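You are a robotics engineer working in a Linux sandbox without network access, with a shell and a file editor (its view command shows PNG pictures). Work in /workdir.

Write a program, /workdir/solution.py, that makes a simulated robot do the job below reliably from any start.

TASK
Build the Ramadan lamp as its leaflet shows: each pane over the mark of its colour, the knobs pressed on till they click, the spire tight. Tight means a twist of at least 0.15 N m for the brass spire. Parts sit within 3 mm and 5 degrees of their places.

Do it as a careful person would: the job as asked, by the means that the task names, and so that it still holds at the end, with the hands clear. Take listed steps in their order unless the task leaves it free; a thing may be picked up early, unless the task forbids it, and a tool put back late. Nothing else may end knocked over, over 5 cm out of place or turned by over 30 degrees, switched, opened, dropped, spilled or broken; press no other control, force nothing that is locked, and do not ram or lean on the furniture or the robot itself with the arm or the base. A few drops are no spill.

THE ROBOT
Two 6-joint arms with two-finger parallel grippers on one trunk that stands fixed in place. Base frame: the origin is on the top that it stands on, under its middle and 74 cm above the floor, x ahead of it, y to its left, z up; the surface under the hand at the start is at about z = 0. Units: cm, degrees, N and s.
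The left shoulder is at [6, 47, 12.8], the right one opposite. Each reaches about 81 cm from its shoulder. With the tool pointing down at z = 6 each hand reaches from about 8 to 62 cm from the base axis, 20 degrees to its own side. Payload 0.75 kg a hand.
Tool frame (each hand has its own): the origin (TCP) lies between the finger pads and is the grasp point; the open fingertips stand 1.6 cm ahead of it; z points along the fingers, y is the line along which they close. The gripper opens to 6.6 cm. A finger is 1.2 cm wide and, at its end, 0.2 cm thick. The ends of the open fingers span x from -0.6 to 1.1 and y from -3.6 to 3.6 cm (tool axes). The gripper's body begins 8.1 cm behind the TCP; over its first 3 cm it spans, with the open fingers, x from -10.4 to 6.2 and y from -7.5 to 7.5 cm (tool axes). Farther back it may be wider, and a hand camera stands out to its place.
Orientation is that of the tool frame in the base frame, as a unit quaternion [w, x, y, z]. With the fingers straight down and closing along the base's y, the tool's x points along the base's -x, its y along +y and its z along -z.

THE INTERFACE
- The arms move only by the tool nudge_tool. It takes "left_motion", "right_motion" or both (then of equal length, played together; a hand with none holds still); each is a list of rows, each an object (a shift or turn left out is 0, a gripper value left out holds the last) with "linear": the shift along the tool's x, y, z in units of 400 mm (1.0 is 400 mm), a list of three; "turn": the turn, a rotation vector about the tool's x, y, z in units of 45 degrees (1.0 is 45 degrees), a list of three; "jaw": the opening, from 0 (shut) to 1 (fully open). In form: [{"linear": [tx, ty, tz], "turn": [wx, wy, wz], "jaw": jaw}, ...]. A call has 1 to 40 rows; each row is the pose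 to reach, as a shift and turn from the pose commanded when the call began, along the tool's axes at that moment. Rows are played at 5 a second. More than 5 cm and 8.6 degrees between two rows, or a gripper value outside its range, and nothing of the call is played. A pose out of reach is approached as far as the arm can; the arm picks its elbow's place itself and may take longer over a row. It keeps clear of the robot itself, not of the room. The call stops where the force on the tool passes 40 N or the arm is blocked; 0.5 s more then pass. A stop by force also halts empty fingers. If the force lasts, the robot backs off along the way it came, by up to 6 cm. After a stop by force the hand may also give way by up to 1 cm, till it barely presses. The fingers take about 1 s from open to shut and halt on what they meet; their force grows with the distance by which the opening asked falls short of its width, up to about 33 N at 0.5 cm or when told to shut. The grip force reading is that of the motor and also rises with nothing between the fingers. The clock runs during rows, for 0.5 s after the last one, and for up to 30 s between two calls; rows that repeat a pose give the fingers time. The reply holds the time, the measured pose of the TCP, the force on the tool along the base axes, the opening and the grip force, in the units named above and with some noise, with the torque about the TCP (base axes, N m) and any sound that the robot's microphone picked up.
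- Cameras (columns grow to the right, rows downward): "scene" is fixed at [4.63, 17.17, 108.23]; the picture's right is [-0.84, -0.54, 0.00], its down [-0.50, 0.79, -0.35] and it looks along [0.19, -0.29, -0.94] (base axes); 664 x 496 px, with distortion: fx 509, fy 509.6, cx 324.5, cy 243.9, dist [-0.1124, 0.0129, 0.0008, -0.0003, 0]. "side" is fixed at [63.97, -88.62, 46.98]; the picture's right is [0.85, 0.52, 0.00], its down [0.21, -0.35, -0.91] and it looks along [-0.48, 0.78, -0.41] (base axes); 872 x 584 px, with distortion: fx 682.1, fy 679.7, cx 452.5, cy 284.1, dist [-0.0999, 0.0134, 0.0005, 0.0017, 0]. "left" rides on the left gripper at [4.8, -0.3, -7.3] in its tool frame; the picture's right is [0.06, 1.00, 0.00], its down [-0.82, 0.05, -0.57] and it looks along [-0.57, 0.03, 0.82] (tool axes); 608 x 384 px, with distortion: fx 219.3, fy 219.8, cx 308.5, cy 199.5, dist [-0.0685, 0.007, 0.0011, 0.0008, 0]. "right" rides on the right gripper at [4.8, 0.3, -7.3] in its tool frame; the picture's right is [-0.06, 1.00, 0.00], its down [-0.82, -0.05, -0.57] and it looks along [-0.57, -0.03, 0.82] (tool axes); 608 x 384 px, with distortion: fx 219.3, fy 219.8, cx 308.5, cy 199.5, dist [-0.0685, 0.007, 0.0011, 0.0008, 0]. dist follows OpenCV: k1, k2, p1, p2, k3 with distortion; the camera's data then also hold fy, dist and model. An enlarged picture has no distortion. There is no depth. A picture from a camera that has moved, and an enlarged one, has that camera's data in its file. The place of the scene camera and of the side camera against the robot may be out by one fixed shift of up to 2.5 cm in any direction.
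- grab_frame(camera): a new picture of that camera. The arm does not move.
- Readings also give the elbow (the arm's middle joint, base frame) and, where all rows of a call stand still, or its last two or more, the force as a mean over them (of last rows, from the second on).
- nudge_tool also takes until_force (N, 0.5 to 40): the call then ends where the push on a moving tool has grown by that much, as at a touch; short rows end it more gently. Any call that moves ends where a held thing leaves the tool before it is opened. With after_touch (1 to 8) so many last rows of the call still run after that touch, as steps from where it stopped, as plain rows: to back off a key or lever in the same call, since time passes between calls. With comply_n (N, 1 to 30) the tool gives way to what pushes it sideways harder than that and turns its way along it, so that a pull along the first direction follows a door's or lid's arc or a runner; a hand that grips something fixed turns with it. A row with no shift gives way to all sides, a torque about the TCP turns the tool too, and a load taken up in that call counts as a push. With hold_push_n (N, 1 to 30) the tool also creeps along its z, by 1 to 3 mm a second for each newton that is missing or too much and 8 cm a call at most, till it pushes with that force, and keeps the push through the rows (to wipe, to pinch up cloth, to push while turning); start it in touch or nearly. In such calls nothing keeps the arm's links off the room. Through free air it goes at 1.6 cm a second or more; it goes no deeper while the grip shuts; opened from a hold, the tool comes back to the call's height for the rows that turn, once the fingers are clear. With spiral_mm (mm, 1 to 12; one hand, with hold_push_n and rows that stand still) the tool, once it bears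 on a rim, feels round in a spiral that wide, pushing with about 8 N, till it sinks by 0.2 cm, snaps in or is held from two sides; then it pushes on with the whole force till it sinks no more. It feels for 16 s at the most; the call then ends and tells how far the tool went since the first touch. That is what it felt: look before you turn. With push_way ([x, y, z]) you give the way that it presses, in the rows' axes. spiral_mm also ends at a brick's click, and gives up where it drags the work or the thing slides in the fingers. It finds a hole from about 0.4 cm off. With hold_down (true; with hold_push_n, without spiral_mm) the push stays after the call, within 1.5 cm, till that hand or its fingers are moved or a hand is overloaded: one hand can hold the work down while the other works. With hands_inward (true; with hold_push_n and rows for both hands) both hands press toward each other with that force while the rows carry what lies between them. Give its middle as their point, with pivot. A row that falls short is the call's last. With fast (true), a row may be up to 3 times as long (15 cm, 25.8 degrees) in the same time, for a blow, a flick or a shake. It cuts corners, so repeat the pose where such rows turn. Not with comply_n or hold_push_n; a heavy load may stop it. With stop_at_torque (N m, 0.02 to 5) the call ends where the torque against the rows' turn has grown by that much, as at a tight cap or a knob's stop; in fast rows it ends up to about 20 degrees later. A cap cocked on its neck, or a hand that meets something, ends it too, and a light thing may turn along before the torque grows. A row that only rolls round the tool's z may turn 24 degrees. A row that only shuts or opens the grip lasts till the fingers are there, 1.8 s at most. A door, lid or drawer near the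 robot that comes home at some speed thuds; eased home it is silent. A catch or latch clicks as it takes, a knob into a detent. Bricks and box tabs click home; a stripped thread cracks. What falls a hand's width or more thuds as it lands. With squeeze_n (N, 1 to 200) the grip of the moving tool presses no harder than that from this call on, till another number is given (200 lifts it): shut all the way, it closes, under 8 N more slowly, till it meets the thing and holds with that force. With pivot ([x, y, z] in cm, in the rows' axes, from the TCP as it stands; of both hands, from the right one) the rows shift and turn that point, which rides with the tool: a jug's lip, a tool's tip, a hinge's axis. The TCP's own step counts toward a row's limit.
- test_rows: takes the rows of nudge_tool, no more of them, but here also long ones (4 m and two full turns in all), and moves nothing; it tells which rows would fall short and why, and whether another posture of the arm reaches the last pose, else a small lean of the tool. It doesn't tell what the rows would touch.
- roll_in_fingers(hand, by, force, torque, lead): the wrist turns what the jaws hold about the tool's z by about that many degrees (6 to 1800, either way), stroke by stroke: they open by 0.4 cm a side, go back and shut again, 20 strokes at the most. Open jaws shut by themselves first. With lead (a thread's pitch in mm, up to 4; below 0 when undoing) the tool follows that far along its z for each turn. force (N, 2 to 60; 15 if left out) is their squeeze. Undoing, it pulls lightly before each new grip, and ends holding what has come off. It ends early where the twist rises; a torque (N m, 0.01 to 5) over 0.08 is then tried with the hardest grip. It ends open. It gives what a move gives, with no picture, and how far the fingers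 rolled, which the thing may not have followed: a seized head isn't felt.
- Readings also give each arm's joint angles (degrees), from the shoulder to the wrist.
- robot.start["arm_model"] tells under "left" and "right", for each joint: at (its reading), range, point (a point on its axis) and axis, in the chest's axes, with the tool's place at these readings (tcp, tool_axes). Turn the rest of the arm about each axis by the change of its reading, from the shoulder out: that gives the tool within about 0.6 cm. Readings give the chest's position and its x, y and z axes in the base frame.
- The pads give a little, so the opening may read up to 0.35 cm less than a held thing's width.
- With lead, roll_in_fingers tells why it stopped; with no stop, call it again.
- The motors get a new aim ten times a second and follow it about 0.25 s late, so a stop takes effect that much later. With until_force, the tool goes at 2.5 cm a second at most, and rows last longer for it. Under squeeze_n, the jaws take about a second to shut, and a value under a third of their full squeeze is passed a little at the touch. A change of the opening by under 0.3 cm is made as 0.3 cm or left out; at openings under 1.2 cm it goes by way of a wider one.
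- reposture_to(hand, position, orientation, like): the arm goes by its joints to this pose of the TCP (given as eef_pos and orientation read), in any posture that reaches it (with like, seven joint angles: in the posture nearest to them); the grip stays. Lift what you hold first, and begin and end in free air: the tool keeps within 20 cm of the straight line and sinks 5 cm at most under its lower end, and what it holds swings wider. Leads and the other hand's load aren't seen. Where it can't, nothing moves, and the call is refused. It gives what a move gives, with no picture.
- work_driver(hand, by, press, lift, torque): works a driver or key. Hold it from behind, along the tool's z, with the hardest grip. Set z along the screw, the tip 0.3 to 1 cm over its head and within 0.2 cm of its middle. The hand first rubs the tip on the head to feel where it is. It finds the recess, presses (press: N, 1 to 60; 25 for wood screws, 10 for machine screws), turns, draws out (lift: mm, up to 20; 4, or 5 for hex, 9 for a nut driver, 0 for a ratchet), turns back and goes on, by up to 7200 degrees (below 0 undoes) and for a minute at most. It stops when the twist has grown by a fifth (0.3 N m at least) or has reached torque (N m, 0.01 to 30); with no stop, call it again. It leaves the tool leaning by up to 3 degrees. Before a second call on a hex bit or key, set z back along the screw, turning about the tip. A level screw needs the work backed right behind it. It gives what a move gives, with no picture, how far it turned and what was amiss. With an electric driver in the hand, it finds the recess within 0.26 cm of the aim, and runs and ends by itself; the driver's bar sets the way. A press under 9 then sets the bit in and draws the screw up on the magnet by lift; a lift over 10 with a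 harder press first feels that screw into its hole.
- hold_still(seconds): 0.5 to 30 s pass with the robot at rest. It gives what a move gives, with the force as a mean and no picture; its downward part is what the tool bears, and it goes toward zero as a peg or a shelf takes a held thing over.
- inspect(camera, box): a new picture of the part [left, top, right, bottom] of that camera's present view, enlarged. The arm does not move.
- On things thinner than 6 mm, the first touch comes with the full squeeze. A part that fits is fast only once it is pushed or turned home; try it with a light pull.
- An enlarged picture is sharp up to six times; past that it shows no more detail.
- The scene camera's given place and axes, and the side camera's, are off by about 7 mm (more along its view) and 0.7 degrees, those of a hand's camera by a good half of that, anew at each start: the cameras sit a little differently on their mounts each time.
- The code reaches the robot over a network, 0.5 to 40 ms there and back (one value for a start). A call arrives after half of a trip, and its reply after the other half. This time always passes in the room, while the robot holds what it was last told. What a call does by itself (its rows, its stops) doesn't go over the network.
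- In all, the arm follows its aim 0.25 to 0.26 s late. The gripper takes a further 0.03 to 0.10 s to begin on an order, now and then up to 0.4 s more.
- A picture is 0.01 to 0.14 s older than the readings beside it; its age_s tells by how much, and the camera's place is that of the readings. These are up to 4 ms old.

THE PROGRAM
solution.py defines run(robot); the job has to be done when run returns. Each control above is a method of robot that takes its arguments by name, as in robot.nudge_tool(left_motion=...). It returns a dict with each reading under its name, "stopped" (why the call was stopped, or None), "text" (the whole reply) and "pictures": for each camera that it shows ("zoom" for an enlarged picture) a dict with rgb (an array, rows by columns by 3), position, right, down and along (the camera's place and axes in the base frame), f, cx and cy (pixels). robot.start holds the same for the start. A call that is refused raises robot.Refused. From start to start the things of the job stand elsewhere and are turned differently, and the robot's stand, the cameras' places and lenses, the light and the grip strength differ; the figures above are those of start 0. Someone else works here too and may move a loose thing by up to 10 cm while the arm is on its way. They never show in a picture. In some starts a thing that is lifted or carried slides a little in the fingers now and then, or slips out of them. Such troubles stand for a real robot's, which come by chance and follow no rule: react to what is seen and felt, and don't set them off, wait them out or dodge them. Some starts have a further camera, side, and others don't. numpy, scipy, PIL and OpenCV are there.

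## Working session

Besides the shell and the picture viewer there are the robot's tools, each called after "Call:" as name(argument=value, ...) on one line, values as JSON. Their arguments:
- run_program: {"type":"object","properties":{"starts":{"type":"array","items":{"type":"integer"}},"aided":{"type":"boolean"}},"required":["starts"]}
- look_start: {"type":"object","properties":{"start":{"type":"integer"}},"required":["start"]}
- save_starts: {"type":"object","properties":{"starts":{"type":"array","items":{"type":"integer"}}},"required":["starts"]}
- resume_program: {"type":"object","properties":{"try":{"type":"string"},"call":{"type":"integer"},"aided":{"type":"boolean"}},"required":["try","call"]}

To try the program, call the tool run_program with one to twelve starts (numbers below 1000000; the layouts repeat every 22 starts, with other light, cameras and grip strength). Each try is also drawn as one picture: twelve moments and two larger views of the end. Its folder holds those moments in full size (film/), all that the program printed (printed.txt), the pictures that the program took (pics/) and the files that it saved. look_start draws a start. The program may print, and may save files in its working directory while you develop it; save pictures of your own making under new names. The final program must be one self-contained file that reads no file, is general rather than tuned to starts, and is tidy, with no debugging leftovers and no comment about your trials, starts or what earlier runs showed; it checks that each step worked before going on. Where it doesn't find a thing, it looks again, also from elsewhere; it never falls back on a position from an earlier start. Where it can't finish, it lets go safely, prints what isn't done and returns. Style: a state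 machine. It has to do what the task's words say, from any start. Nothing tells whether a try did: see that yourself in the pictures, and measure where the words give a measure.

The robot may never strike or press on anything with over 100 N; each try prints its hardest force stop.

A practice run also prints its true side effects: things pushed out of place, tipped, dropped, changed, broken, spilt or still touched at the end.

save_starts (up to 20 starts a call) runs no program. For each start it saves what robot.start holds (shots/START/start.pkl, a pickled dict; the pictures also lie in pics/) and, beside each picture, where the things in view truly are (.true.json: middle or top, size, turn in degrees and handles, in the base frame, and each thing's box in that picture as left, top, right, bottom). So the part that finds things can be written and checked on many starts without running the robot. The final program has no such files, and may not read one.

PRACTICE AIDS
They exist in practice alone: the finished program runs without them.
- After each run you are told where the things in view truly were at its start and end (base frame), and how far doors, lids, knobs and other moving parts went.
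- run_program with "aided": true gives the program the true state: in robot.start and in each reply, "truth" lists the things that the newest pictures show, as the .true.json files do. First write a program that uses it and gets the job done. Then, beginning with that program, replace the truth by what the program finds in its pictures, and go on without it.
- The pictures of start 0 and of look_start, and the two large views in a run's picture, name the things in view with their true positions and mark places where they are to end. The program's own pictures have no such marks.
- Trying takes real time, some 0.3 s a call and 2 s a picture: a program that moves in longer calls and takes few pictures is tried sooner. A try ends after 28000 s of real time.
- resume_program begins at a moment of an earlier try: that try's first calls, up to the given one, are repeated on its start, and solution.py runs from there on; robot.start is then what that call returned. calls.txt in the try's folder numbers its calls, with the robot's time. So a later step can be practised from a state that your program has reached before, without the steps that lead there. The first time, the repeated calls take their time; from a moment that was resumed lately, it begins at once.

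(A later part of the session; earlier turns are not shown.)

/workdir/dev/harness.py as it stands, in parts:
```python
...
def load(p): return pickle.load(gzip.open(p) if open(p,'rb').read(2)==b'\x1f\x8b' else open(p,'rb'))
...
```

```bash
cd /workdir; cat src/i_skills.py
```

```text
from h_plan import *

# ------------------------------------------------------------------------------- handling the parts

RESTING = np.array([0.15, 0.15, 0.03, 1.0, 1.0, 3.0])  # doubts in cm and degrees: about a thing that rests,
IN_FINGERS = np.array([0.3, 0.08, 0.3, 0.8, 4.0, 1.0])  # about a thing in the fingers, along the tool's axes,
ARM_DOUBT = np.array([0.12, 0.12, 0.12, 0.25, 0.25, 0.3])  # and about where a calibrated arm is
COLLAR_PLAY = np.array([0.08, 0.08, 0.02, 0.1, 0.1, 0.6])  # on its pins
PITCH, TIGHT = 0.1, 0.15  # of the spire's thread, in cm and N m


class Lost(Setback):
    """A thing is not where it was believed to be."""

    def __init__(self, thing):
        super().__init__(f"the {thing.kind.name} is not where it was")
        self.thing = thing


def locate(bench, arm, thing, doubt, afresh=False):
    """Measures a resting thing with the arm's camera from where that is; gives how far its pose has changed."""
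    shape, before = thing.kind.shape, thing.pose
    view = photograph(arm, thing.middle, shape.radius + 1.5 + doubt)
    others = bench.bodies(thing)
    pose, fits = recognise(thing, [view], others, doubt, afresh)
    sighting, leeway = Sighting(view, shape, pose, others), min(0.15 * shape.radius, 0.9)
    if shape is not PANE:  # seen from above, its edges are too like those of the rack
        search_edges([sighting], shift(*carry(pose, shape.middle)), RESTING, [leeway, leeway, 0, 0, 0, 8], 3)
    note("locate", thing.kind.name, round(fits, 2), round(sighting.agreeing, 2), carry(sighting.pose, shape.middle), round(lean(sighting.pose)), view=view, bodies=[(shape, sighting.pose)])
    if fits < (0.3 if shape is PANE else 0.55):
        raise Lost(thing)
    thing.pose = sighting.pose
    bench.set_down(thing)
    return norm(thing.middle - carry(before, shape.middle))


def examine(bench, thing):
    """A close look at a thing from above, to see where and how it lies."""
    arm = min(bench.arms, key=lambda arm: norm(arm.shoulder[:3, 3] - thing.middle))
    bench.take_over(arm)
    bench.face(arm, thing, thing.kind.shape.radius + np.array([14, 18, 24]), [0, 12, 25, 40], lambda ways: 4 * ways[:, 2])
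    locate(bench, arm, thing, 0.8, afresh=thing.kind.shape.radius < 3)


def sight(bench, arms, thing, seat, axes, doubt, limits):
    """Measures a part and the lamp at its seat together, with the arms' cameras and in the first arm's reckoning.

    Gives the poses of the part and of the seat, and the share of the part's edges that the pictures bear out.
    """
    shape, base, hands = thing.kind.shape, bench.the(seat.base), bench.left.bodies + bench.right.bodies
    focus = (carry(bench.pose_of(seat), (0, 0, seat.entry)) + 2 * thing.middle) / 3
    landmarks = [(base, ())] + ([(bench.the(collar), (3,))] if seat.kind is knob else [])
    of_part, groups = [], []
    for arm, apart in zip(arms, ((), (2,))):
        close = photograph(arm, *((thing.middle, shape.radius + 1) if shape.radius > 3 else (focus, 3.4)))
        wide = photograph(arm, (base.middle + focus) / 2, base.kind.shape.radius + 1)
        of_part.append(Sighting(close, shape, thing.pose, bench.bodies(thing) + hands, (0, *apart)))
        groups.append([Sighting(view, *mark.body, bench.bodies(mark) + hands, (*own, 1, *apart))
                       for mark, own in landmarks for view in (close, wide)])
    of_lamp, first, last = sum(groups, []), groups[0][0], groups[-1][0]
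    doubts = [(axes, doubt), (shift(*focus), 1.5 * ARM_DOUBT), (shift(*focus), ARM_DOUBT), (base.pose, COLLAR_PLAY)]
    search_edges(of_lamp, base.pose, 1.5 * ARM_DOUBT, [1.5, 1.5, 0, 0, 0, 12], 2)
    for group in groups:
        if agreeing(group) < 0.7 and sum(sighting.points for sighting in group) > 120:
            search_edges(group, shift(*focus), 1.5 * ARM_DOUBT, [0.6, 0.6, 0.5, 0, 0, 0], 3)
    match_together(of_lamp, doubts, (0.2, *FINE))
    of_part[-1].pose = last.pose @ inv(first.pose) @ thing.pose
    search_edges(of_part, axes, doubt, limits)
    match_together(of_part + of_lamp, doubts, FINE)
    note("sight", thing.kind.name, six_of(inv(axes) @ of_part[0].pose @ inv(thing.pose) @ axes), "base", carry(first.pose @ inv(base.pose), focus) - focus,
         carry(last.pose @ inv(first.pose), focus) - focus, " ".join("%.2f/%d" % (s.agreeing, s.points) for s in of_part + of_lamp), sightings=of_part + of_lamp)
    if agreeing(of_lamp) < 0.45 and sum(sighting.points for sighting in of_lamp) > 100:
        raise Lost(base)
    if norm(carry(first.pose @ inv(base.pose), focus) - focus) > 0.35 and agreeing(of_lamp) > 0.65:
        bench.move_lamp(shift(*(first.pose - base.pose)[:2, 3]) @ bench.the(frame).pose)
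    return of_part[0].pose, first.pose @ seat.place, agreeing(of_part)


def faces(arm, thing):
    """Whether a thing lies in the part of the camera's picture above the fingers."""
    x, y, z = carry(inv(arm.tool @ arm.eye), thing.middle)
    return 5 < z < 45 and abs(x) < z and -0.8 * z < y < 0.3 * z


def watch(bench, arm, thing, seat):
    """Brings the other camera to where it sees this arm's part, and the seat, from the side."""
    other, across = bench.other(arm), arm.tool[:3, 1]
    bench.back_out(other)
    other.set_jaw(JAW)
    bench.face(other, thing, thing.kind.shape.radius + np.array([15, 20, 26, 33]), [50, 65, 80],
               lambda ways: np.minimum(abs(ways @ across), 0.8) - ways[:, 2], np.linspace(-seat.hover, 3, 4))


def close_in(bench, move):
    """Brings the open hand before a grip and has a last look; gives the grip's pose and the side from which it is taken."""
    arm, thing, grip = move.arm, move.thing, move.grip
    bench.take_over(arm, grip.opening)
    pose = thing.pose @ move.twin
    way = away(pose @ grip.pose)
    bench.come_to(arm, pose @ grip.pose, way, LOOK)
    if thing in bench.lamp:
        limits = [0.5, 0.5 * (thing.kind.shape is not PANE), 0, 0, 0, 0]
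        pose, move.place, _ = sight(bench, [arm], thing, move.seat, thing.pose, RESTING, limits)
    elif locate(bench, arm, thing, 0.4) > 0.8:
        raise Setback(f"the {thing.kind.name} has shifted")
    else:
        pose = thing.rest = thing.pose
    return pose @ move.twin @ grip.pose, way


def grasp(bench, move):
    """Shuts the fingers on a part that lies on the table or sits on its seat."""
    arm, thing, grip = move.arm, move.thing, move.grip
    tool, way = close_in(bench, move)
    reach = 0.8 + min(thing.top - carry(tool, PAD)[2], 2.2)
    arm.step_to(shift(*way * (reach + 0.6)) @ tool, 1.2)
    left = arm.feed(tool, way, step=0.3, push=0.6, beyond=grip.deeper)
    arm.ease(way)
    note("at grip", round(left, 2), arm.miss(tool, PAD), arm.force)
    if left > 0.5:
        raise Setback(f"the fingers do not get down beside the {thing.kind.name}")
    off = six_of(inv(arm.tool) @ tool)
    arm.set_jaw(0)
    note("width", arm.width)
    if not -0.45 < arm.width - grip.width < 0.25 or arm.width < 0.08:
        arm.set_jaw(grip.opening)
        raise Setback(f"the fingers have not got the {thing.kind.name}")
    arm.held, arm.grip = thing, motion(off * (1, 0, 1, 0, 1, 0)) @ inv(grip.pose)


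def push_out(bench, thing):
    """Pushes a part that is hemmed in along the table with the shut fingers."""
    arm, tool, stroke = plan_push(bench, thing)
    note("push", arm.side, round(180 - lean(tool)), stroke)
    bench.take_over(arm, 0)
    bench.come_to(arm, tool, UP, 2.5)
    if arm.feed(tool, step=0.3, push=0.5) > 0.5:
        raise Setback(f"the fingers do not get down behind the {thing.kind.name}")
    left = arm.feed(shift(*stroke) @ tool, -unit(stroke), step=0.5, push=0.8)
    note("pushed", round(left, 2), arm.force)
    arm.ease(-unit(stroke))
    thing.pose = shift(*unit(stroke) * max(norm(stroke) - left - 0.7, 0)) @ thing.pose
    arm.step_to(shift(*UP - 0.7 * unit(stroke)) @ arm.tool, 0.6)
    bench.back_out(arm)


def lift(bench, arm):
    arm.step_to(shift(z=1.5) @ arm.tool, 0.6)
    bench.back_out(arm)


def draw_off(arm, height):
    """Raises the held part out of its guide, unless it sticks there; gives whether it has come."""
    left = arm.feed(shift(z=height) @ arm.tool, -UP, step=0.4, push=0.8, steer=False)
    note("drawn", round(left, 2), arm.force)
    arm.ease(-UP)
    return left < 0.3


def let_go(arm, opening):
    arm.ease()
    thing, arm.held = arm.held, None
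    thing.pose = arm.tool @ arm.grip
    arm.set_jaw(opening)
    arm.step_to(shift(z=1.2) @ arm.tool, 0.6)


def put_down(bench, move):
    arm = move.arm
    tool = move.goal @ inv(arm.grip)
    bench.park(bench.other(arm))
    bench.come_to(arm, tool, UP, 1.5)
    arm.feed(tool, step=0.2, push=0.4, beyond=1.2)
    note("put", arm.miss(tool, PAD), arm.force)
    let_go(arm, move.grip.opening)
    move.thing.pose = shift(*(move.thing.pose - move.goal)[:2, 3]) @ move.goal
    bench.back_out(arm)


def centre_pane(arm):
    """Finds where the held pane's plane lies by its colour; seen edge-on, its edges are too like those of its grooves."""
    pose = arm.tool @ arm.grip
    view = photograph(arm, carry(pose, PANE.middle), PANE.radius + 1)
    pose, _ = match_outline(PANE, arm.held.kind.colour, pose, [view], 0.15 * np.eye(6)[Y], arm.tool, arm.bodies, (0.1, 0.06))
    note("centred", (inv(arm.tool) @ pose - arm.grip)[1, 3])
    arm.grip = inv(arm.tool) @ pose


def line_up(bench, move, arms):
    """Measures the held part against its seat; gives the pose of the tool at which it sits there."""
    arm, thing = move.arm, move.thing
    thing.pose = arm.tool @ arm.grip
    slide = [1.5, 0 if thing.kind.shape is PANE else 0.2, 1.5, 0, 30, 0]  # how far it may have slid in the fingers
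    pose, place, seen = sight(bench, arms, thing, move.seat, arm.tool @ shift(*PAD - (0, 0, 0.6)), IN_FINGERS, slide)
    if len(arms) > 1:
        if seen < 0.55:
            raise Setback(f"the {thing.kind.name} is not to be made out in the fingers")
        arm.grip = inv(arm.tool) @ pose
    move.place = place
    return place @ move.goal @ inv(arm.grip)


def feed_in(arm, seat, tool):
    """Lowers a part that is lined up into its guide and along that; gives how far it has stayed above its place."""
    foot = arm.grip[:3, 3]
    left = arm.feed(shift(z=seat.entry + 0.1) @ tool, point=foot, push=0.6)
    note("over", arm.miss(tool, foot), arm.force)
    if left < 0.5 and seat.kind is spire:
        arm.feed(tool, point=foot, step=0.1, steer=False, push=0.35)
    elif left < 0.5 and arm.feed(shift(z=max(seat.entry - 0.6, 0)) @ tool, point=foot, steer=False, push=0.7) < 0.25:
        note("in", round(arm.lead, 2), arm.miss(tool, foot), arm.force)
        arm.feed(tool, point=foot, step=0.4, steer=False, push=0.6, beyond=0.4)
    note("home", round(arm.lead, 2), arm.miss(tool, foot), arm.force)
    arm.ease()
    return arm.miss(tool, foot)[2]


def insert(bench, move):
    """Lines the held part up over its seat and feeds it in, till both cameras show that it may be let go."""
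    arm, thing, seat = move.arm, move.thing, move.seat
    arms, hover = [arm, bench.other(arm)], shift(z=seat.hover)
    goal = bench.pose_of(seat) @ move.goal
    bench.come_to(arm, goal @ inv(arm.grip), UP, max(seat.hover + 1.3, PIN_TOP + 1.5 - goal[2, 3]))
    if thing.kind.shape is PANE:
        centre_pane(arm)
    arm.step_to(hover @ line_up(bench, move, [arm]), 1.0)
    thing.pose = arm.tool @ arm.grip
    watch(bench, arm, thing, seat)
    near_enough = 0.6 if seat.kind is spire else max(0.45, seat.entry / 4)
    fed = False
    for attempt in range(8):
        tool = line_up(bench, move, arms)
        off = inv(move.place) @ arm.tool @ arm.grip
        note("off", six_of(inv(move.goal) @ off))
        if fed and off[2, 3] < near_enough and norm(off[:2, 3]) < 0.45:
            return
        rise = seat.hover - carry(off, thing.kind.shape.corners)[:, 2].min()
        if rise > 0.3 and not draw_off(arm, rise) and fed:
            return
        if attempt == 7 or not allowed(arm.solve(np.array([tool, hover @ tool]))).all():
            break
        tool = shift(*turn(Z, 137 * attempt)[:3, 0] * np.interp(attempt, [1, 5], [0, 0.2])) @ tool  # later tries go round about
        arm.step_to(hover @ tool, 0.6)
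        fed = lean(off) < 4 and feed_in(arm, seat, tool) < near_enough + 0.1
        if arm.clicked:
            return
    raise Setback(f"the {thing.kind.name} does not go in")


def press(arm, point, most):
    """Presses a knob straight down, at a point in the tool's axes, till it clicks.
    A light push is left on it, for the least pull takes it off again."""
    floor, added = carry(arm.tool, point)[2] - 0.5, 0
    while not arm.clicked and arm.force[2] < most and carry(arm.tool, point)[2] > floor and added < 1.6 * most:
        arm.bear_down(point, 3.5)
        added += 3.5
        if arm.force[2] > 21 and not arm.clicked:
            arm.sway(point, 6)
        note("press", round(carry(arm.tool, point)[2] - floor + 0.3, 2), arm.force, arm.width)
    if added > 4:
        arm.bear_down(point, 4 - added)


def press_on_tip(bench, move):
    """Presses a knob that is on its pin with a flank of the shut fingers, which cannot slip there."""
    arm, tip = move.arm, carry(inv(move.grip.pose), KNOB_TIP)
    tool = bench.pose_of(move.seat) @ move.twin @ move.grip.pose
    bench.take_over(arm, 0)
    bench.come_to(arm, tool, UP, 1.6)
    arm.clicked = False
    left = arm.feed(tool, point=tip, step=0.2, push=0.5, beyond=1.0)
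    note("on tip", round(left, 2), arm.miss(tool, tip), arm.force)
    if abs(left) < 0.8:
        press(arm, tip, 33)
    arm.ease()
    arm.step_to(shift(z=2) @ arm.tool, 0.6)
    bench.back_out(arm)


def roll_range(bench, arm):
    """The angles between which the last joint may turn where the hand is."""
    angles = fan(150, 15)
    q = np.c_[np.tile(arm.q[:5], (len(angles), 1)), angles]
    blocked = angles[gaps(arm, q, bench.obstacles(), arm.width)[1] < 0.5]
    return (blocked[blocked < arm.q[5]].max(initial=-165) + 15, blocked[blocked > arm.q[5]].min(initial=165) - 15)


def twist(arm, axis, end):
    """Turns the held spire about its rod till the last joint is at an angle.
    Gives the torque at which it has got tight before that, else 0."""
    torques, ceiling = [0] * 4, (arm.tool @ arm.grip)[2, 3]
    while end - arm.q[5] > 7 and len(torques) < 45:
        pose = arm.tool @ arm.grip
        arm.step_to(shift(*axis, min(pose[2, 3], ceiling)) @ turn(Z, heading(pose[:3, 0]) - min(end - arm.q[5], 13)) @ inv(arm.grip))
        torques.append(abs(arm.torque[2]))
        note("twist", "%.2f" % torques[-1], (arm.tool @ arm.grip)[:3, 3] - (*axis, 24), arm.width, round(arm.force[2]))
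        if max(torques[-4:]) > TIGHT + 0.1 and np.mean(torques[-4:]) > TIGHT:
            return max(torques[-4:])
    return 0


def screw(bench, move):
    """Turns the held spire down its thread, stroke by stroke; gives whether it has been tight in two grips running."""
    arm, axis, tight = move.arm, move.place[:2, 3], 0
    bench.park(bench.other(arm))
    first, last = roll_range(bench, arm)
    height = min((arm.tool @ arm.grip - move.place)[2, 3], 0.5)
    for _ in range(16):
        arm.set_jaw(4.8)
        arm.adjust(np.eye(6)[5] * ((max(first, min(arm.q[5], last - 90)) if tight else first) - arm.q[5]))
        arm.grip = inv(move.grip.pose)
        arm.settle(shift(*axis, move.place[2, 3] + height) @ turn(Z, heading((arm.tool @ arm.grip)[:3, 0])) @ move.grip.pose, 0.08, PAD)
        arm.slacken()
        arm.set_jaw(0)
        if abs(arm.width - move.grip.width) > 0.45:
            raise Setback("the fingers have not got the spire")
        arm.bear_down(PAD, 3)
        begin, was_tight = arm.q[5], tight
        tight = twist(arm, axis, last)
        note("stroke", tight, round(arm.q[5] - begin))
        if tight and was_tight and arm.q[5] - begin < 80:
            print(f"The spire is tightened with {tight:.2f} N m.")
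            return True
        height = max(0, height - PITCH * (arm.q[5] - begin) / 360)
    return False


def sits(bench, seat, height):
    """Whether a part, as it was last measured, stands straight on its seat and less than a height above its place."""
    off = inv(bench.pose_of(seat)) @ seat.thing.pose
    within = abs(off[1, 3]) < 0.4 if seat.kind.shape is PANE else norm(off[:2, 3]) < 0.25  # a pane's sides are hidden
    return within and off[2, 3] < height and lean(off) < 4.5


def look_at_seat(bench, arm, seat):
    """Measures a part against its seat with both cameras, from new places if need be; gives whether it is there."""
    thing, other = seat.thing, bench.other(arm)
    for attempt in range(3):
        if attempt or not faces(other, thing):
            watch(bench, arm, thing, seat)
        if attempt or not faces(arm, thing):
            watch(bench, other, thing, seat)
        limits = [0.5, 0.5 * bool(attempt or seat.kind.shape is not PANE), 0.5 + attempt * seat.entry / 2, 6 * attempt, 6 * attempt, 0]
        pose, place, seen = sight(bench, [arm, other], thing, seat, thing.pose, RESTING * (1, 1, 5, 1, 1, 1), limits)
        note("seated", six_of(inv(place) @ pose), round(seen, 2))
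        if seen > 0.55:
            thing.pose = bench.pose_of(seat) @ inv(place) @ pose
            return True
        bench.setbacks += 1
    return False


def pull_frame(bench, arm, grip, poses):
    """Slides the frame along the table by one post, till it is there or the post begins to slip."""
    lamp = bench.the(frame)
    bench.take_over(arm, 3.0)
    bench.come_to(arm, poses[0] @ grip, UP, 6)
    sighting = Sighting(photograph(arm, lamp.middle, 10), *lamp.body, bench.bodies(lamp))
    match_together([sighting], [(lamp.pose, 1.5 * ARM_DOUBT)])
    note("before pull", round(sighting.agreeing, 2))
    if sighting.agreeing < 0.55:
        raise Lost(lamp)
    arm.step_to(shift(z=3.8) @ poses[0] @ grip, 1.0)
    if arm.feed(poses[0] @ grip, step=0.5, push=0.6) > 0.5:
        raise Setback("the fingers do not get round the post")
    arm.set_jaw(0)
    note("post", arm.width)
    width, slack = arm.width, arm.aim - arm.q
    try:
        arm.settle(shift(*(poses[1] @ grip - poses[0] @ grip)[:3, 3]) @ arm.tool, 0.6, PAD)  # the pull comes before the turn
        note("taut", arm.miss(poses[1] @ grip, PAD), arm.force, arm.width)
        for tool in [*poses[2::2][:-1] @ grip, poses[-1] @ grip]:
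            arm.step_to(tool, 0.7)
            note("pull", arm.miss(tool, PAD), arm.force, arm.width)
            if arm.width < width - 0.2:
                break
        arm.adjust(arm.q + slack - arm.aim)
    except Setback:
        raise Lost(lamp)
    finally:
        pose = arm.tool @ inv(grip)
        bench.move_lamp(shift(*pose[:2, 3]) @ turn(Z, heading(pose[:3, 0])) @ inv(poses[0]) @ lamp.pose)
        arm.set_jaw(3.6)
    bench.back_out(arm)
```

```bash
cd /workdir; ls runs/048_start104/pics | grep -v json | tail -130 | tr '\n' ' '; cat runs/048_start104/pics/$(ls runs/048_start104/pics | grep json | tail -1); grep -c . runs/048_start104/calls.txt; awk '$2>1395 && $2<1570' runs/048_start104/calls.txt | awk '{printf "%s:%s:%s ", $1,$2,substr($4,1,4)}'
```

```text
1690_zoom.png 1692_zoom.png 1693_zoom.png 1697_zoom.png 1698_zoom.png 1700_zoom.png 1701_zoom.png 1705_zoom.png 1706_zoom.png 1708_zoom.png 1709_zoom.png 172_zoom.png 180_zoom.png 226_zoom.png 231_zoom.png 263_zoom.png 266_zoom.png 303_zoom.png 311_zoom.png 341_zoom.png 344_zoom.png 348_zoom.png 372_zoom.png 373_zoom.png 378_zoom.png 379_zoom.png 381_zoom.png 382_zoom.png 403_zoom.png 404_zoom.png 405_zoom.png 406_zoom.png 411_zoom.png 412_zoom.png 413_zoom.png 414_zoom.png 421_zoom.png 425_zoom.png 445_zoom.png 446_zoom.png 447_zoom.png 451_zoom.png 452_zoom.png 454_zoom.png 455_zoom.png 506_zoom.png 507_zoom.png 508_zoom.png 509_zoom.png 514_zoom.png 515_zoom.png 516_zoom.png 517_zoom.png 523_zoom.png 528_zoom.png 550_zoom.png 551_zoom.png 552_zoom.png 557_zoom.png 558_zoom.png 560_zoom.png 561_zoom.png 614_zoom.png 615_zoom.png 616_zoom.png 617_zoom.png 622_zoom.png 623_zoom.png 624_zoom.png 625_zoom.png 630_zoom.png 634_zoom.png 656_zoom.png 657_zoom.png 658_zoom.png 662_zoom.png 663_zoom.png 665_zoom.png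 666_zoom.png 715_zoom.png 716_zoom.png 717_zoom.png 718_zoom.png 723_zoom.png 724_zoom.png 725_zoom.png 726_zoom.png 731_zoom.png 737_zoom.png 757_zoom.png 758_zoom.png 759_zoom.png 763_zoom.png 764_zoom.png 766_zoom.png 767_zoom.png 822_zoom.png 823_zoom.png 824_zoom.png 825_zoom.png 830_zoom.png 831_zoom.png 832_zoom.png 833_zoom.png 838_zoom.png 844_zoom.png 866_zoom.png 867_zoom.png 868_zoom.png 872_zoom.png 873_zoom.png 875_zoom.png 876_zoom.png 929_zoom.png 930_zoom.png 931_zoom.png 932_zoom.png 937_zoom.png 938_zoom.png 939_zoom.png 940_zoom.png 945_zoom.png 949_zoom.png 971_zoom.png 972_zoom.png 973_zoom.png 977_zoom.png 978_zoom.png 980_zoom.png 981_zoom.png {"position": [38.08, -16.53, 22.19], "right": [0.3159, 0.5152, 0.7967], "down": [0.9321, -0.0117, -0.3619], "along": [-0.1772, 0.857, -0.4839], "f": 380.6, "cx": 391.8, "cy": 343.0, "age_s": 0.019}1647
1236:1395.4:hold 1237:1395.4:insp 1238:1395.4:insp 1239:1395.4:insp 1240:1395.5:insp 1241:1398.6:nudg 1242:1399.3:nudg 1243:1400.1:nudg 1244:1400.8:nudg 1245:1401.6:nudg 1246:1402.7:nudg 1247:1404.6:nudg 1248:1405.6:nudg 1249:1409.8:nudg 1250:1411.1:nudg 1251:1415.8:nudg 1252:1416.8:hold 1253:1416.8:insp 1254:1419.9:nudg 1255:1423.8:nudg 1256:1424.8:hold 1257:1424.8:insp 1258:1426.5:nudg 1259:1427.2:nudg 1260:1427.9:nudg 1261:1428.7:nudg 1262:1429.4:nudg 1263:1430.1:nudg 1264:1430.8:nudg 1265:1431.5:nudg 1266:1432.5:nudg 1267:1433.9:nudg 1268:1436.3:nudg 1269:1437.3:hold 1270:1437.3:insp 1271:1440.4:nudg 1272:1447.7:nudg 1273:1448.4:nudg 1274:1449.4:hold 1275:1449.4:insp 1276:1450.6:nudg 1277:1451.3:nudg 1278:1452.0:nudg 1279:1452.7:nudg 1280:1453.5:nudg 1281:1454.2:nudg 1282:1454.9:nudg 1283:1455.6:nudg 1284:1456.3:nudg 1285:1457.3:nudg 1286:1458.8:nudg 1287:1460.1:nudg 1288:1461.1:hold 1289:1461.1:insp 1290:1464.3:nudg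 1291:1470.5:nudg 1292:1471.6:hold 1293:1471.6:insp 1294:1473.3:nudg 1295:1474.0:nudg 1296:1474.7:nudg 1297:1475.4:nudg 1298:1476.2:nudg 1299:1476.9:nudg 1300:1477.6:nudg 1301:1478.3:nudg 1302:1479.0:nudg 1303:1480.0:nudg 1304:1481.5:nudg 1305:1486.3:nudg 1306:1487.4:hold 1307:1487.4:insp 1308:1521.8:nudg 1309:1523.5:nudg 1310:1528.0:nudg 1311:1528.9:nudg 1312:1529.6:nudg 1313:1532.1:nudg 1314:1532.8:nudg 1315:1533.5:nudg 1316:1534.3:nudg 1317:1535.0:nudg 1318:1535.7:nudg 1319:1536.4:nudg 1320:1537.1:nudg 1321:1537.8:nudg 1322:1538.6:nudg 1323:1539.3:nudg 1324:1540.0:nudg 1325:1540.7:nudg 1326:1541.4:nudg 1327:1542.3:nudg 1328:1543.0:nudg 1329:1543.7:nudg 1330:1544.4:nudg 1331:1545.1:nudg 1332:1545.9:nudg 1333:1546.7:nudg 1334:1547.4:nudg 1335:1548.2:nudg 1336:1548.9:nudg 1337:1549.6:nudg 1338:1550.3:nudg 1339:1551.1:nudg 1340:1551.8:nudg 1341:1552.5:nudg 1342:1554.2:nudg 1343:1555.2:nudg 1344:1560.1:nudg 1345:1563.9:nudg 1346:1564.9:hold 1347:1564.9:insp 1348:1567.7:nudg 1349:1568.7:hold 1350:1568.7:insp 1351:1569.8:nudg 
```

```bash
cd /workdir/runs/048_start104; python - <<'E'
import glob,json,re
fs=sorted(glob.glob('pics/*.json'),key=lambda f:int(re.findall(r'\d+',f.split('/')[1])[0]))
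for f in fs:
    n=int(re.findall(r'\d+',f.split('/')[1])[0])
    if n<1280: continue
    d=json.load(open(f))
    import numpy as np
    p=np.array(d['position']);a=np.array(d['along'])
    print(f[5:-5],np.round(p).astype(int).tolist(),round(d['f']),end=' | ')
E
grep -c insp calls.txt; awk '{print $4}' calls.txt | sort | uniq -c; cat /workdir/tmp/mont.py
```

```text
1294_zoom [11, 7, 15] 528 | 1295_zoom [11, 7, 15] 183 | 1296_zoom [29, 26, 19] 802 | 1297_zoom [29, 26, 19] 259 | 1310_zoom [20, -20, 16] 687 | 1314_zoom [20, -28, 12] 713 | 1327_zoom [20, -20, 16] 671 | 1333_zoom [20, -19, 14] 756 | 1347_zoom [20, -20, 16] 696 | 1351_zoom [20, -30, 10] 672 | 1365_zoom [29, -8, 16] 649 | 1406_zoom [28, -10, 15] 682 | 1409_zoom [31, -10, 33] 183 | 1412_zoom [35, -9, 33] 183 | 1415_zoom [34, -2, 34] 183 | 1419_zoom [24, -5, 35] 183 | 1422_zoom [25, -17, 35] 183 | 1425_zoom [35, -20, 34] 183 | 1430_zoom [49, 48, 33] 183 | 1433_zoom [37, 48, 39] 183 | 1436_zoom [20, 48, 38] 183 | 1440_zoom [3, 29, 39] 183 | 1443_zoom [21, 29, 38] 183 | 1446_zoom [38, 29, 35] 183 | 1449_zoom [54, 29, 34] 183 | 1452_zoom [49, 17, 31] 183 | 1455_zoom [32, 10, 33] 183 | 1458_zoom [20, 7, 38] 183 | 1461_zoom [4, 13, 33] 183 | 1465_zoom [49, -50, 33] 183 | 1468_zoom [37, -47, 34] 183 | 1471_zoom [20, -47, 38] 183 | 1474_zoom [3, -27, 38] 183 | 1477_zoom [20, -28, 35] 183 | 1480_zoom [37, -28, 34] 183 | 1483_zoom [54, -28, 34] 183 | 1486_zoom [48, -16, 31] 183 | 1489_zoom [37, -6, 35] 183 | 1492_zoom [20, -4, 33] 183 | 1495_zoom [6, 1, 32] 183 | 1500_zoom [10, -6, 18] 809 | 1501_zoom [10, -6, 18] 202 | 1503_zoom [34, 15, 19] 786 | 1504_zoom [34, 15, 19] 183 | 1509_zoom [32, -12, 17] 828 | 1510_zoom [32, -12, 17] 277 | 1512_zoom [40, 9, 19] 776 | 1513_zoom [40, 9, 19] 183 | 1517_zoom [31, -12, 16] 795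 | 1518_zoom [31, -12, 16] 268 | 1520_zoom [40, 10, 19] 802 | 1521_zoom [40, 10, 19] 183 | 1525_zoom [49, 49, 33] 183 | 1528_zoom [38, 48, 39] 183 | 1531_zoom [20, 48, 38] 183 | 1534_zoom [3, 29, 38] 183 | 1537_zoom [20, 29, 34] 183 | 1540_zoom [37, 35, 33] 183 | 1543_zoom [54, 34, 33] 183 | 1546_zoom [54, 18, 32] 183 | 1549_zoom [38, 7, 34] 183 | 1552_zoom [21, 7, 34] 183 | 1555_zoom [4, 7, 38] 183 | 1560_zoom [49, -44, 33] 183 | 1563_zoom [41, -41, 37] 183 | 1566_zoom [20, -47, 34] 183 | 1569_zoom [4, -26, 37] 183 | 1572_zoom [20, -27, 37] 183 | 1575_zoom [37, -26, 33] 183 | 1578_zoom [51, -23, 34] 183 | 1581_zoom [49, -8, 34] 183 | 1585_zoom [37, -6, 34] 183 | 1588_zoom [20, -5, 39] 183 | 1591_zoom [9, -6, 37] 183 | 1595_zoom [32, -12, 21] 781 | 1596_zoom [32, -12, 21] 249 | 1598_zoom [37, 19, 19] 994 | 1599_zoom [37, 19, 19] 237 | 1603_zoom [23, -16, 17] 809 | 1604_zoom [23, -16, 17] 232 | 1606_zoom [40, 9, 18] 794 | 1607_zoom [40, 9, 18] 193 | 1611_zoom [32, -13, 17] 784 | 1612_zoom [32, -13, 17] 233 | 1614_zoom [40, 10, 18] 792 | 1615_zoom [40, 10, 18] 193 | 1619_zoom [54, 49, 34] 183 | 1623_zoom [38, 48, 35] 183 | 1626_zoom [20, 48, 34] 183 | 1629_zoom [3, 29, 35] 183 | 1632_zoom [21, 28, 38] 183 | 1635_zoom [38, 29, 38] 183 | 1638_zoom [54, 29, 34] 183 | 1641_zoom [44, 13, 31] 183 | 1644_zoom [40, 12, 34] 183 | 1647_zoom [20, 7, 38] 183 | 1650_zoom [4, 7, 34] 183 | 1654_zoom [54, -53, 33] 183 | 1657_zoom [37, -47, 38] 183 | 1660_zoom [20, -47, 38] 183 | 1663_zoom [3, -27, 35] 183 | 1666_zoom [21, -28, 38] 183 | 1669_zoom [37, -28, 34] 183 | 1672_zoom [47, -28, 38] 183 | 1675_zoom [49, -9, 34] 183 | 1678_zoom [40, -11, 33] 183 | 1681_zoom [20, -5, 38] 183 | 1684_zoom [9, -6, 33] 183 | 1689_zoom [11, -6, 23] 806 | 1690_zoom [11, -6, 23] 228 | 1692_zoom [34, 14, 19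] 779 | 1693_zoom [34, 14, 19] 183 | 1697_zoom [32, -12, 21] 789 | 1698_zoom [32, -12, 21] 248 | 1700_zoom [40, 10, 19] 787 | 1701_zoom [40, 10, 19] 183 | 1705_zoom [32, -13, 17] 784 | 1706_zoom [32, -13, 17] 230 | 1708_zoom [34, 15, 19] 792 | 1709_zoom [34, 15, 19] 183 | 331
    223 hold_still
    331 inspect
   1093 nudge_tool
import sys, cv2, numpy as np
def mont(files, out, cols=3, w=None, labels=None):
    ims=[cv2.imread(f) if isinstance(f,str) else f for f in files]
    if w is None: w=max(i.shape[1] for i in ims)
    ims=[cv2.resize(i,(w,int(round(i.shape[0]*w/i.shape[1]))),interpolation=cv2.INTER_AREA) for i in ims]
    h=max(i.shape[0] for i in ims)
    rows=(len(ims)+cols-1)//cols
    M=np.zeros((rows*h,cols*w,3),np.uint8)
    for k,i in enumerate(ims):
        r,c=divmod(k,cols); M[r*h:r*h+i.shape[0],c*w:(c+1)*w]=i
        l=labels[k] if labels else (files[k][-28:] if isinstance(files[k],str) else str(k))
        cv2.putText(M,l,(c*w+4,r*h+14),0,0.45,(0,255,255),1)
    cv2.imwrite(out,M)
if __name__=="__main__":
    mont(sys.argv[4:],sys.argv[1],int(sys.argv[2]),int(sys.argv[3]))
```

```bash
cd /workdir/runs/048_start104/pics; python /workdir/tmp/mont.py /workdir/tmp/m.png 4 380 1310_zoom.png 1314_zoom.png 1327_zoom.png 1333_zoom.png 1347_zoom.png 1351_zoom.png 1365_zoom.png 1406_zoom.png 1409_zoom.png 1422_zoom.png 1500_zoom.png 1503_zoom.png
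```

```text
(no output)
```

View /workdir/tmp/m.png

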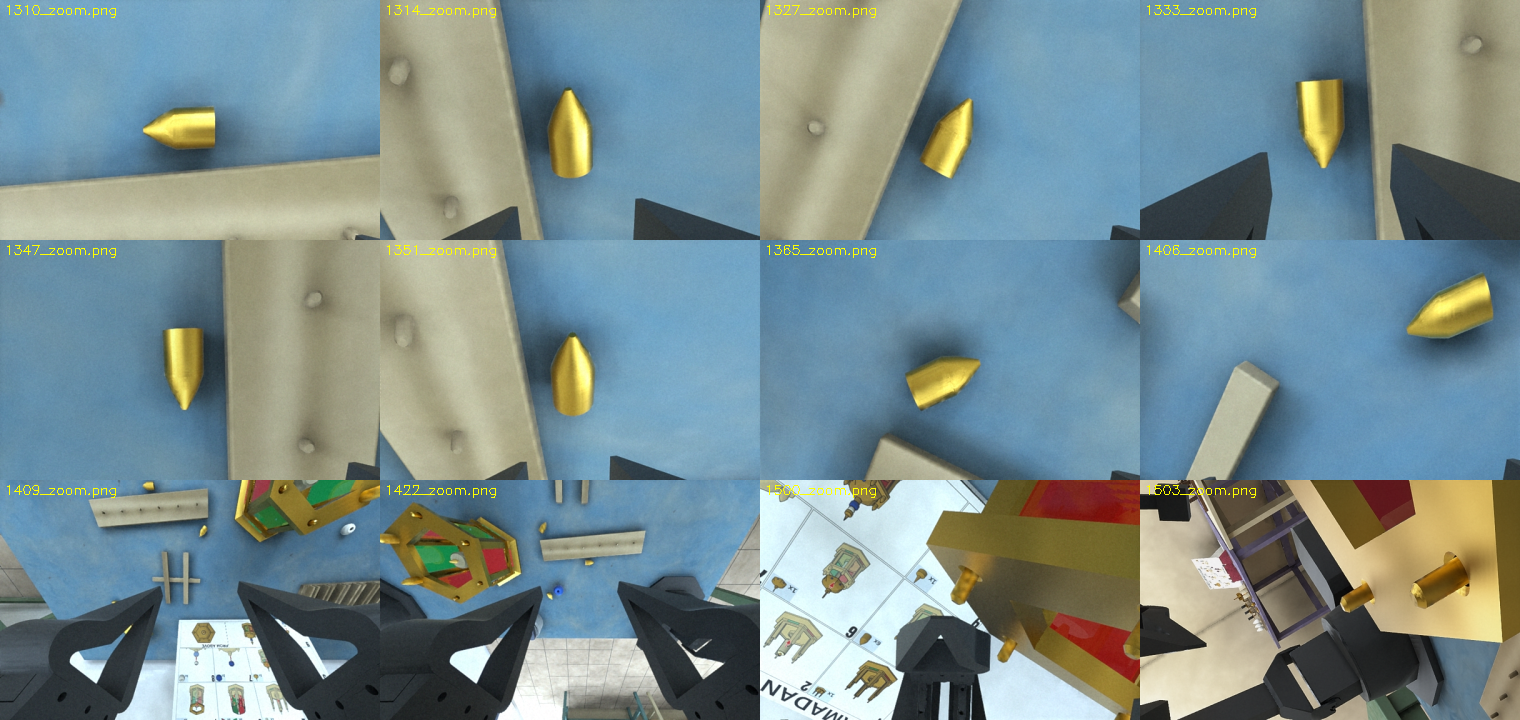

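```bash
cd /workdir; cat src/g_survey.py; cd runs/048_start104; python - <<'E'
import glob,json,re
import numpy as np
fs=sorted(glob.glob('pics/*.json'),key=lambda f:int(re.findall(r'\d+',f.split('/')[1])[0]))
for f in fs:
    n=int(re.findall(r'\d+',f.split('/')[1])[0])
    if not (100<n<320 or 1040<n<1294): continue
    d=json.load(open(f))
    p=np.array(d['position']);a=np.array(d['along'])
    print(f[5:-10],np.round(p).astype(int).tolist(),round(d['f']),end=' | ')
E
```

```text
from f_bench import *

# -------------------------------------------------------------------------------------- the survey


class Survey:
    """Maps of where several views agree on a colour."""

    def __init__(self, views):
        self.views, self.masks = views, [view.uncovered([]) for view in views]
        self.tints, self.search = {}, robot_ground() < 2
        x, y = np.moveaxis(map_points(), -1, 0)
        self.weights = []
        for view in views:
            ahead = (x - view.pose[0, 3]) * view.pose[0, 2] + (y - view.pose[1, 3]) * view.pose[1, 2] - view.pose[2, 3] * view.pose[2, 2]
            near = np.exp(-((x - view.pose[0, 3]) ** 2 + (y - view.pose[1, 3]) ** 2) / (2 * 22 ** 2))
            self.weights.append((near * (ahead > 12)).astype(np.float32))

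    def cover(self, *bodies):
        """Leaves out of the views what is already known."""
        self.masks = [mask & view.uncovered(bodies) for view, mask in zip(self.views, self.masks)]

    def agreement(self, colour, height):
        if colour not in self.tints:
            self.tints = {colour: [np.log(0.12 + 0.88 * view.tint(colour)).astype(np.float32) for view in self.views]}
        total = np.zeros(CELLS + (2,), np.float32)
        for view, tint, mask, weight in zip(self.views, self.tints[colour], self.masks, self.weights):
            total += seen_from_above(view, np.dstack([tint * mask, mask]), height) * weight[..., None]
        return (np.exp((total[..., 0] + 0.06 * np.log(0.12)) / (total[..., 1] + 0.06)) - 0.12) / 0.88 * self.search

    def table(self):
        """A mask of the table's top."""
        _, labels, stats, _ = cv2.connectedComponentsWithStats((self.agreement("table", 0) > 0.3).astype(np.uint8))
        top = (labels == 1 + stats[1:, cv2.CC_STAT_AREA].argmax()).astype(np.uint8)
        outline = cv2.convexHull(cv2.findNonZero(cv2.morphologyEx(top, cv2.MORPH_OPEN, disc(2))))
        return cv2.fillConvexPoly(top * 0, outline, 1) > 0

    def candidates(self, kind):
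        """Likely poses for a kind of thing, the best first."""
        best, poses, choice = np.zeros(CELLS, np.float32), [], np.zeros(CELLS, int)
        for rest, support in itertools.product(kind.rests, (0,) if kind in (frame, *FITTINGS) else (0, WOOD_TOP)):
            shares = self.agreement(kind.colour, support + rest.level).astype(np.float32)
            for yaw in rest.yaws:
                stencil = rest.stencil(yaw)
                if kind is leaflet:  # it hides its own back edge
                    stencil *= 2 * (np.arange(len(stencil)) < len(stencil) / 2)[:, None]
                score = cv2.filter2D(shares, -1, stencil, borderType=cv2.BORDER_CONSTANT)
                score *= 1 if rest is kind.rests[0] else 0.88
                choice[score > best] = len(poses)
                best = np.maximum(best, score)
                poses.append(shift(z=support) @ turn(Z, yaw) @ rest.pose)
        while best.max() > (0.12 if kind.shape is PANE else 0.28):  # seen edge-on, a pane shows little colour
            cell = np.unravel_index(best.argmax(), CELLS)
            pose = shift(*CORNER + CELL * np.array(cell)) @ poses[choice[cell]]
            self.score = best.max()
            yield pose
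            best[footprint(kind.shape, pose, 0.2 + 0.5 * min(kind.shape.radius, 4))] = 0

    def nearest_views(self, point, count):
        def shows(view, mask):
            pixel = view.pixels(point)
            return view.inside(pixel, 8) and mask[int(pixel[1]), int(pixel[0])]
        showing = [view for view, mask in zip(self.views, self.masks) if shows(view, mask)]
        return sorted(showing, key=lambda view: norm(view.pose[:3, 3] - point))[:count]


def recognise(thing, views, others, doubt, afresh=False):
    """Fits a resting thing to the views; afresh, in every way that it may lie. Gives its pose and the overlap."""
    kind, poses = thing.kind, [thing.pose]

    def fit(pose, blurs, yaw_doubt):
        spread = np.array([doubt, doubt, 0, 0, 0, yaw_doubt])
        return match_outline(kind.shape, kind.colour, pose, views, spread, shift(*carry(pose, kind.shape.middle)), others, blurs)[0]

    alike = [(shape, pose) for shape, pose in others if shape not in (BOARD, RACK)]
    if afresh:
        poses += [shift(*thing.middle[:2], thing.support) @ turn(Z, yaw) @ rest.pose for rest in kind.rests for yaw in rest.few_yaws]
        poses = np.array([fit(pose, (0.3,), 20) for pose in poses])
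        poses = poses[np.argsort(-overlap(kind.shape, kind.colour, poses, views, alike))[:3]]
    blurs = [blur for blur in (0.8, 0.4, 0.2, 0.1) if blur <= max(doubt, 0.2)]
    poses = [fit(pose, blurs, 30 * doubt / kind.shape.radius) for pose in poses]
    overlaps = overlap(kind.shape, kind.colour, poses, views, alike)
    return poses[overlaps.argmax()], overlaps.max()


def take_stock(bench, views):
    """Adds to the bench the things that the views show and that it lacks."""
    survey, first = Survey(views), bench.table is None
    if first:
        bench.table = survey.table()
    survey.search &= bench.table
    survey.cover(*[thing.body for thing in bench.things if thing.kind not in (board, rack)])
    for kind in filter(bench.lacks, KINDS):
        for pose in itertools.islice(survey.candidates(kind), kind.count + 3):
            thing, fits = Thing(kind, pose), 1
            if kind is rack and any(norm(other.middle - thing.middle) < 8 for other in bench.things if other.kind is board):
                continue
            if kind not in (collar, *FITTINGS):
                bench.set_down(thing)
            if kind.shape not in (PANE, LEAFLET, RACK):
                thing.pose, fits = recognise(thing, survey.nearest_views(thing.middle, 3), bench.bodies(), 0.3)
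            thing.note = (survey.score, fits)
            if fits > 0.4:
                bench.things.append(thing)
                if kind not in (board, rack):
                    survey.cover(thing.body)
            if not bench.lacks(kind):
                break
    if first:
        bench.ground = robot_ground()
        wood = cv2.morphologyEx((survey.agreement("wood", 1.1) > 0.35).astype(np.uint8), cv2.MORPH_OPEN, disc(0.4)) > 0
        for thing in bench.things:
            if thing.kind is collar and thing.support > 0.5:
                bench.ground[footprint(*thing.body, 0) | wood & footprint(*thing.body, 4)] = WOOD_TOP
        off_table = cv2.dilate(bench.table.astype(np.uint8), disc(3)) == 0
        bench.ground[off_table & (map_points()[..., 0] > 18)] = 99
104 [19, -15, 30] 607 | 107 [25, -5, 30] 453 | 111 [11, -5, 30] 505 | 114 [14, 7, 36] 520 | 118 [44, -14, 31] 517 | 121 [32, -18, 31] 537 | 125 [20, -14, 31] 565 | 130 [23, 20, 36] 476 | 133 [18, 6, 30] 394 | 137 [21, -1, 30] 484 | 140 [50, 16, 26] 450 | 144 [33, 31, 31] 614 | 147 [26, 18, 31] 500 | 150 [12, 19, 31] 653 | 155 [27, 18, 31] 477 | 158 [33, 31, 31] 565 | 162 [41, 10, 40] 584 | 165 [16, -4, 26] 488 | 168 [12, 19, 31] 634 | 172 [18, 4, 16] 655 | 180 [16, -1, 13] 692 | 226 [28, -9, 16] 681 | 231 [26, -11, 15] 690 | 263 [30, -15, 16] 690 | 266 [26, -8, 17] 705 | 303 [27, -11, 16] 686 | 311 [29, 12, 25] 278 | 1041 [38, -16, 22] 784 | 1042 [38, -16, 22] 402 | 1046 [41, -15, 23] 340 | 1051 [34, -13, 14] 218 | 1075 [19, 0, 25] 183 | 1076 [19, 0, 25] 183 | 1081 [19, 0, 24] 183 | 1082 [19, 0, 24] 183 | 1085 [35, 26, 20] 392 | 1086 [35, 26, 20] 316 | 1105 [18, 0, 22] 183 | 1106 [18, 0, 22] 183 | 1107 [35, 26, 19] 425 | 1108 [35, 26, 19] 323 | 1113 [18, 0, 24] 216 | 1114 [18, 0, 24] 187 | 1115 [35, 26, 19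] 422 | 1116 [35, 26, 19] 322 | 1121 [28, -13, 16] 684 | 1126 [28, -13, 14] 787 | 1167 [34, -2, 15] 689 | 1172 [35, -3, 13] 794 | 1195 [29, 3, 17] 508 | 1196 [29, 3, 17] 183 | 1200 [29, 3, 15] 515 | 1201 [29, 3, 15] 183 | 1203 [12, 21, 19] 804 | 1204 [12, 21, 19] 246 | 1223 [29, 3, 14] 512 | 1224 [29, 3, 14] 183 | 1225 [12, 21, 19] 839 | 1226 [12, 21, 19] 250 | 1241 [46, -27, 17] 656 | 1246 [45, -25, 15] 792 | 1262 [11, 7, 18] 502 | 1263 [11, 7, 18] 183 | 1268 [11, 7, 16] 518 | 1269 [11, 7, 16] 183 | 1271 [29, 26, 20] 779 | 1272 [29, 26, 20] 256 | 
```

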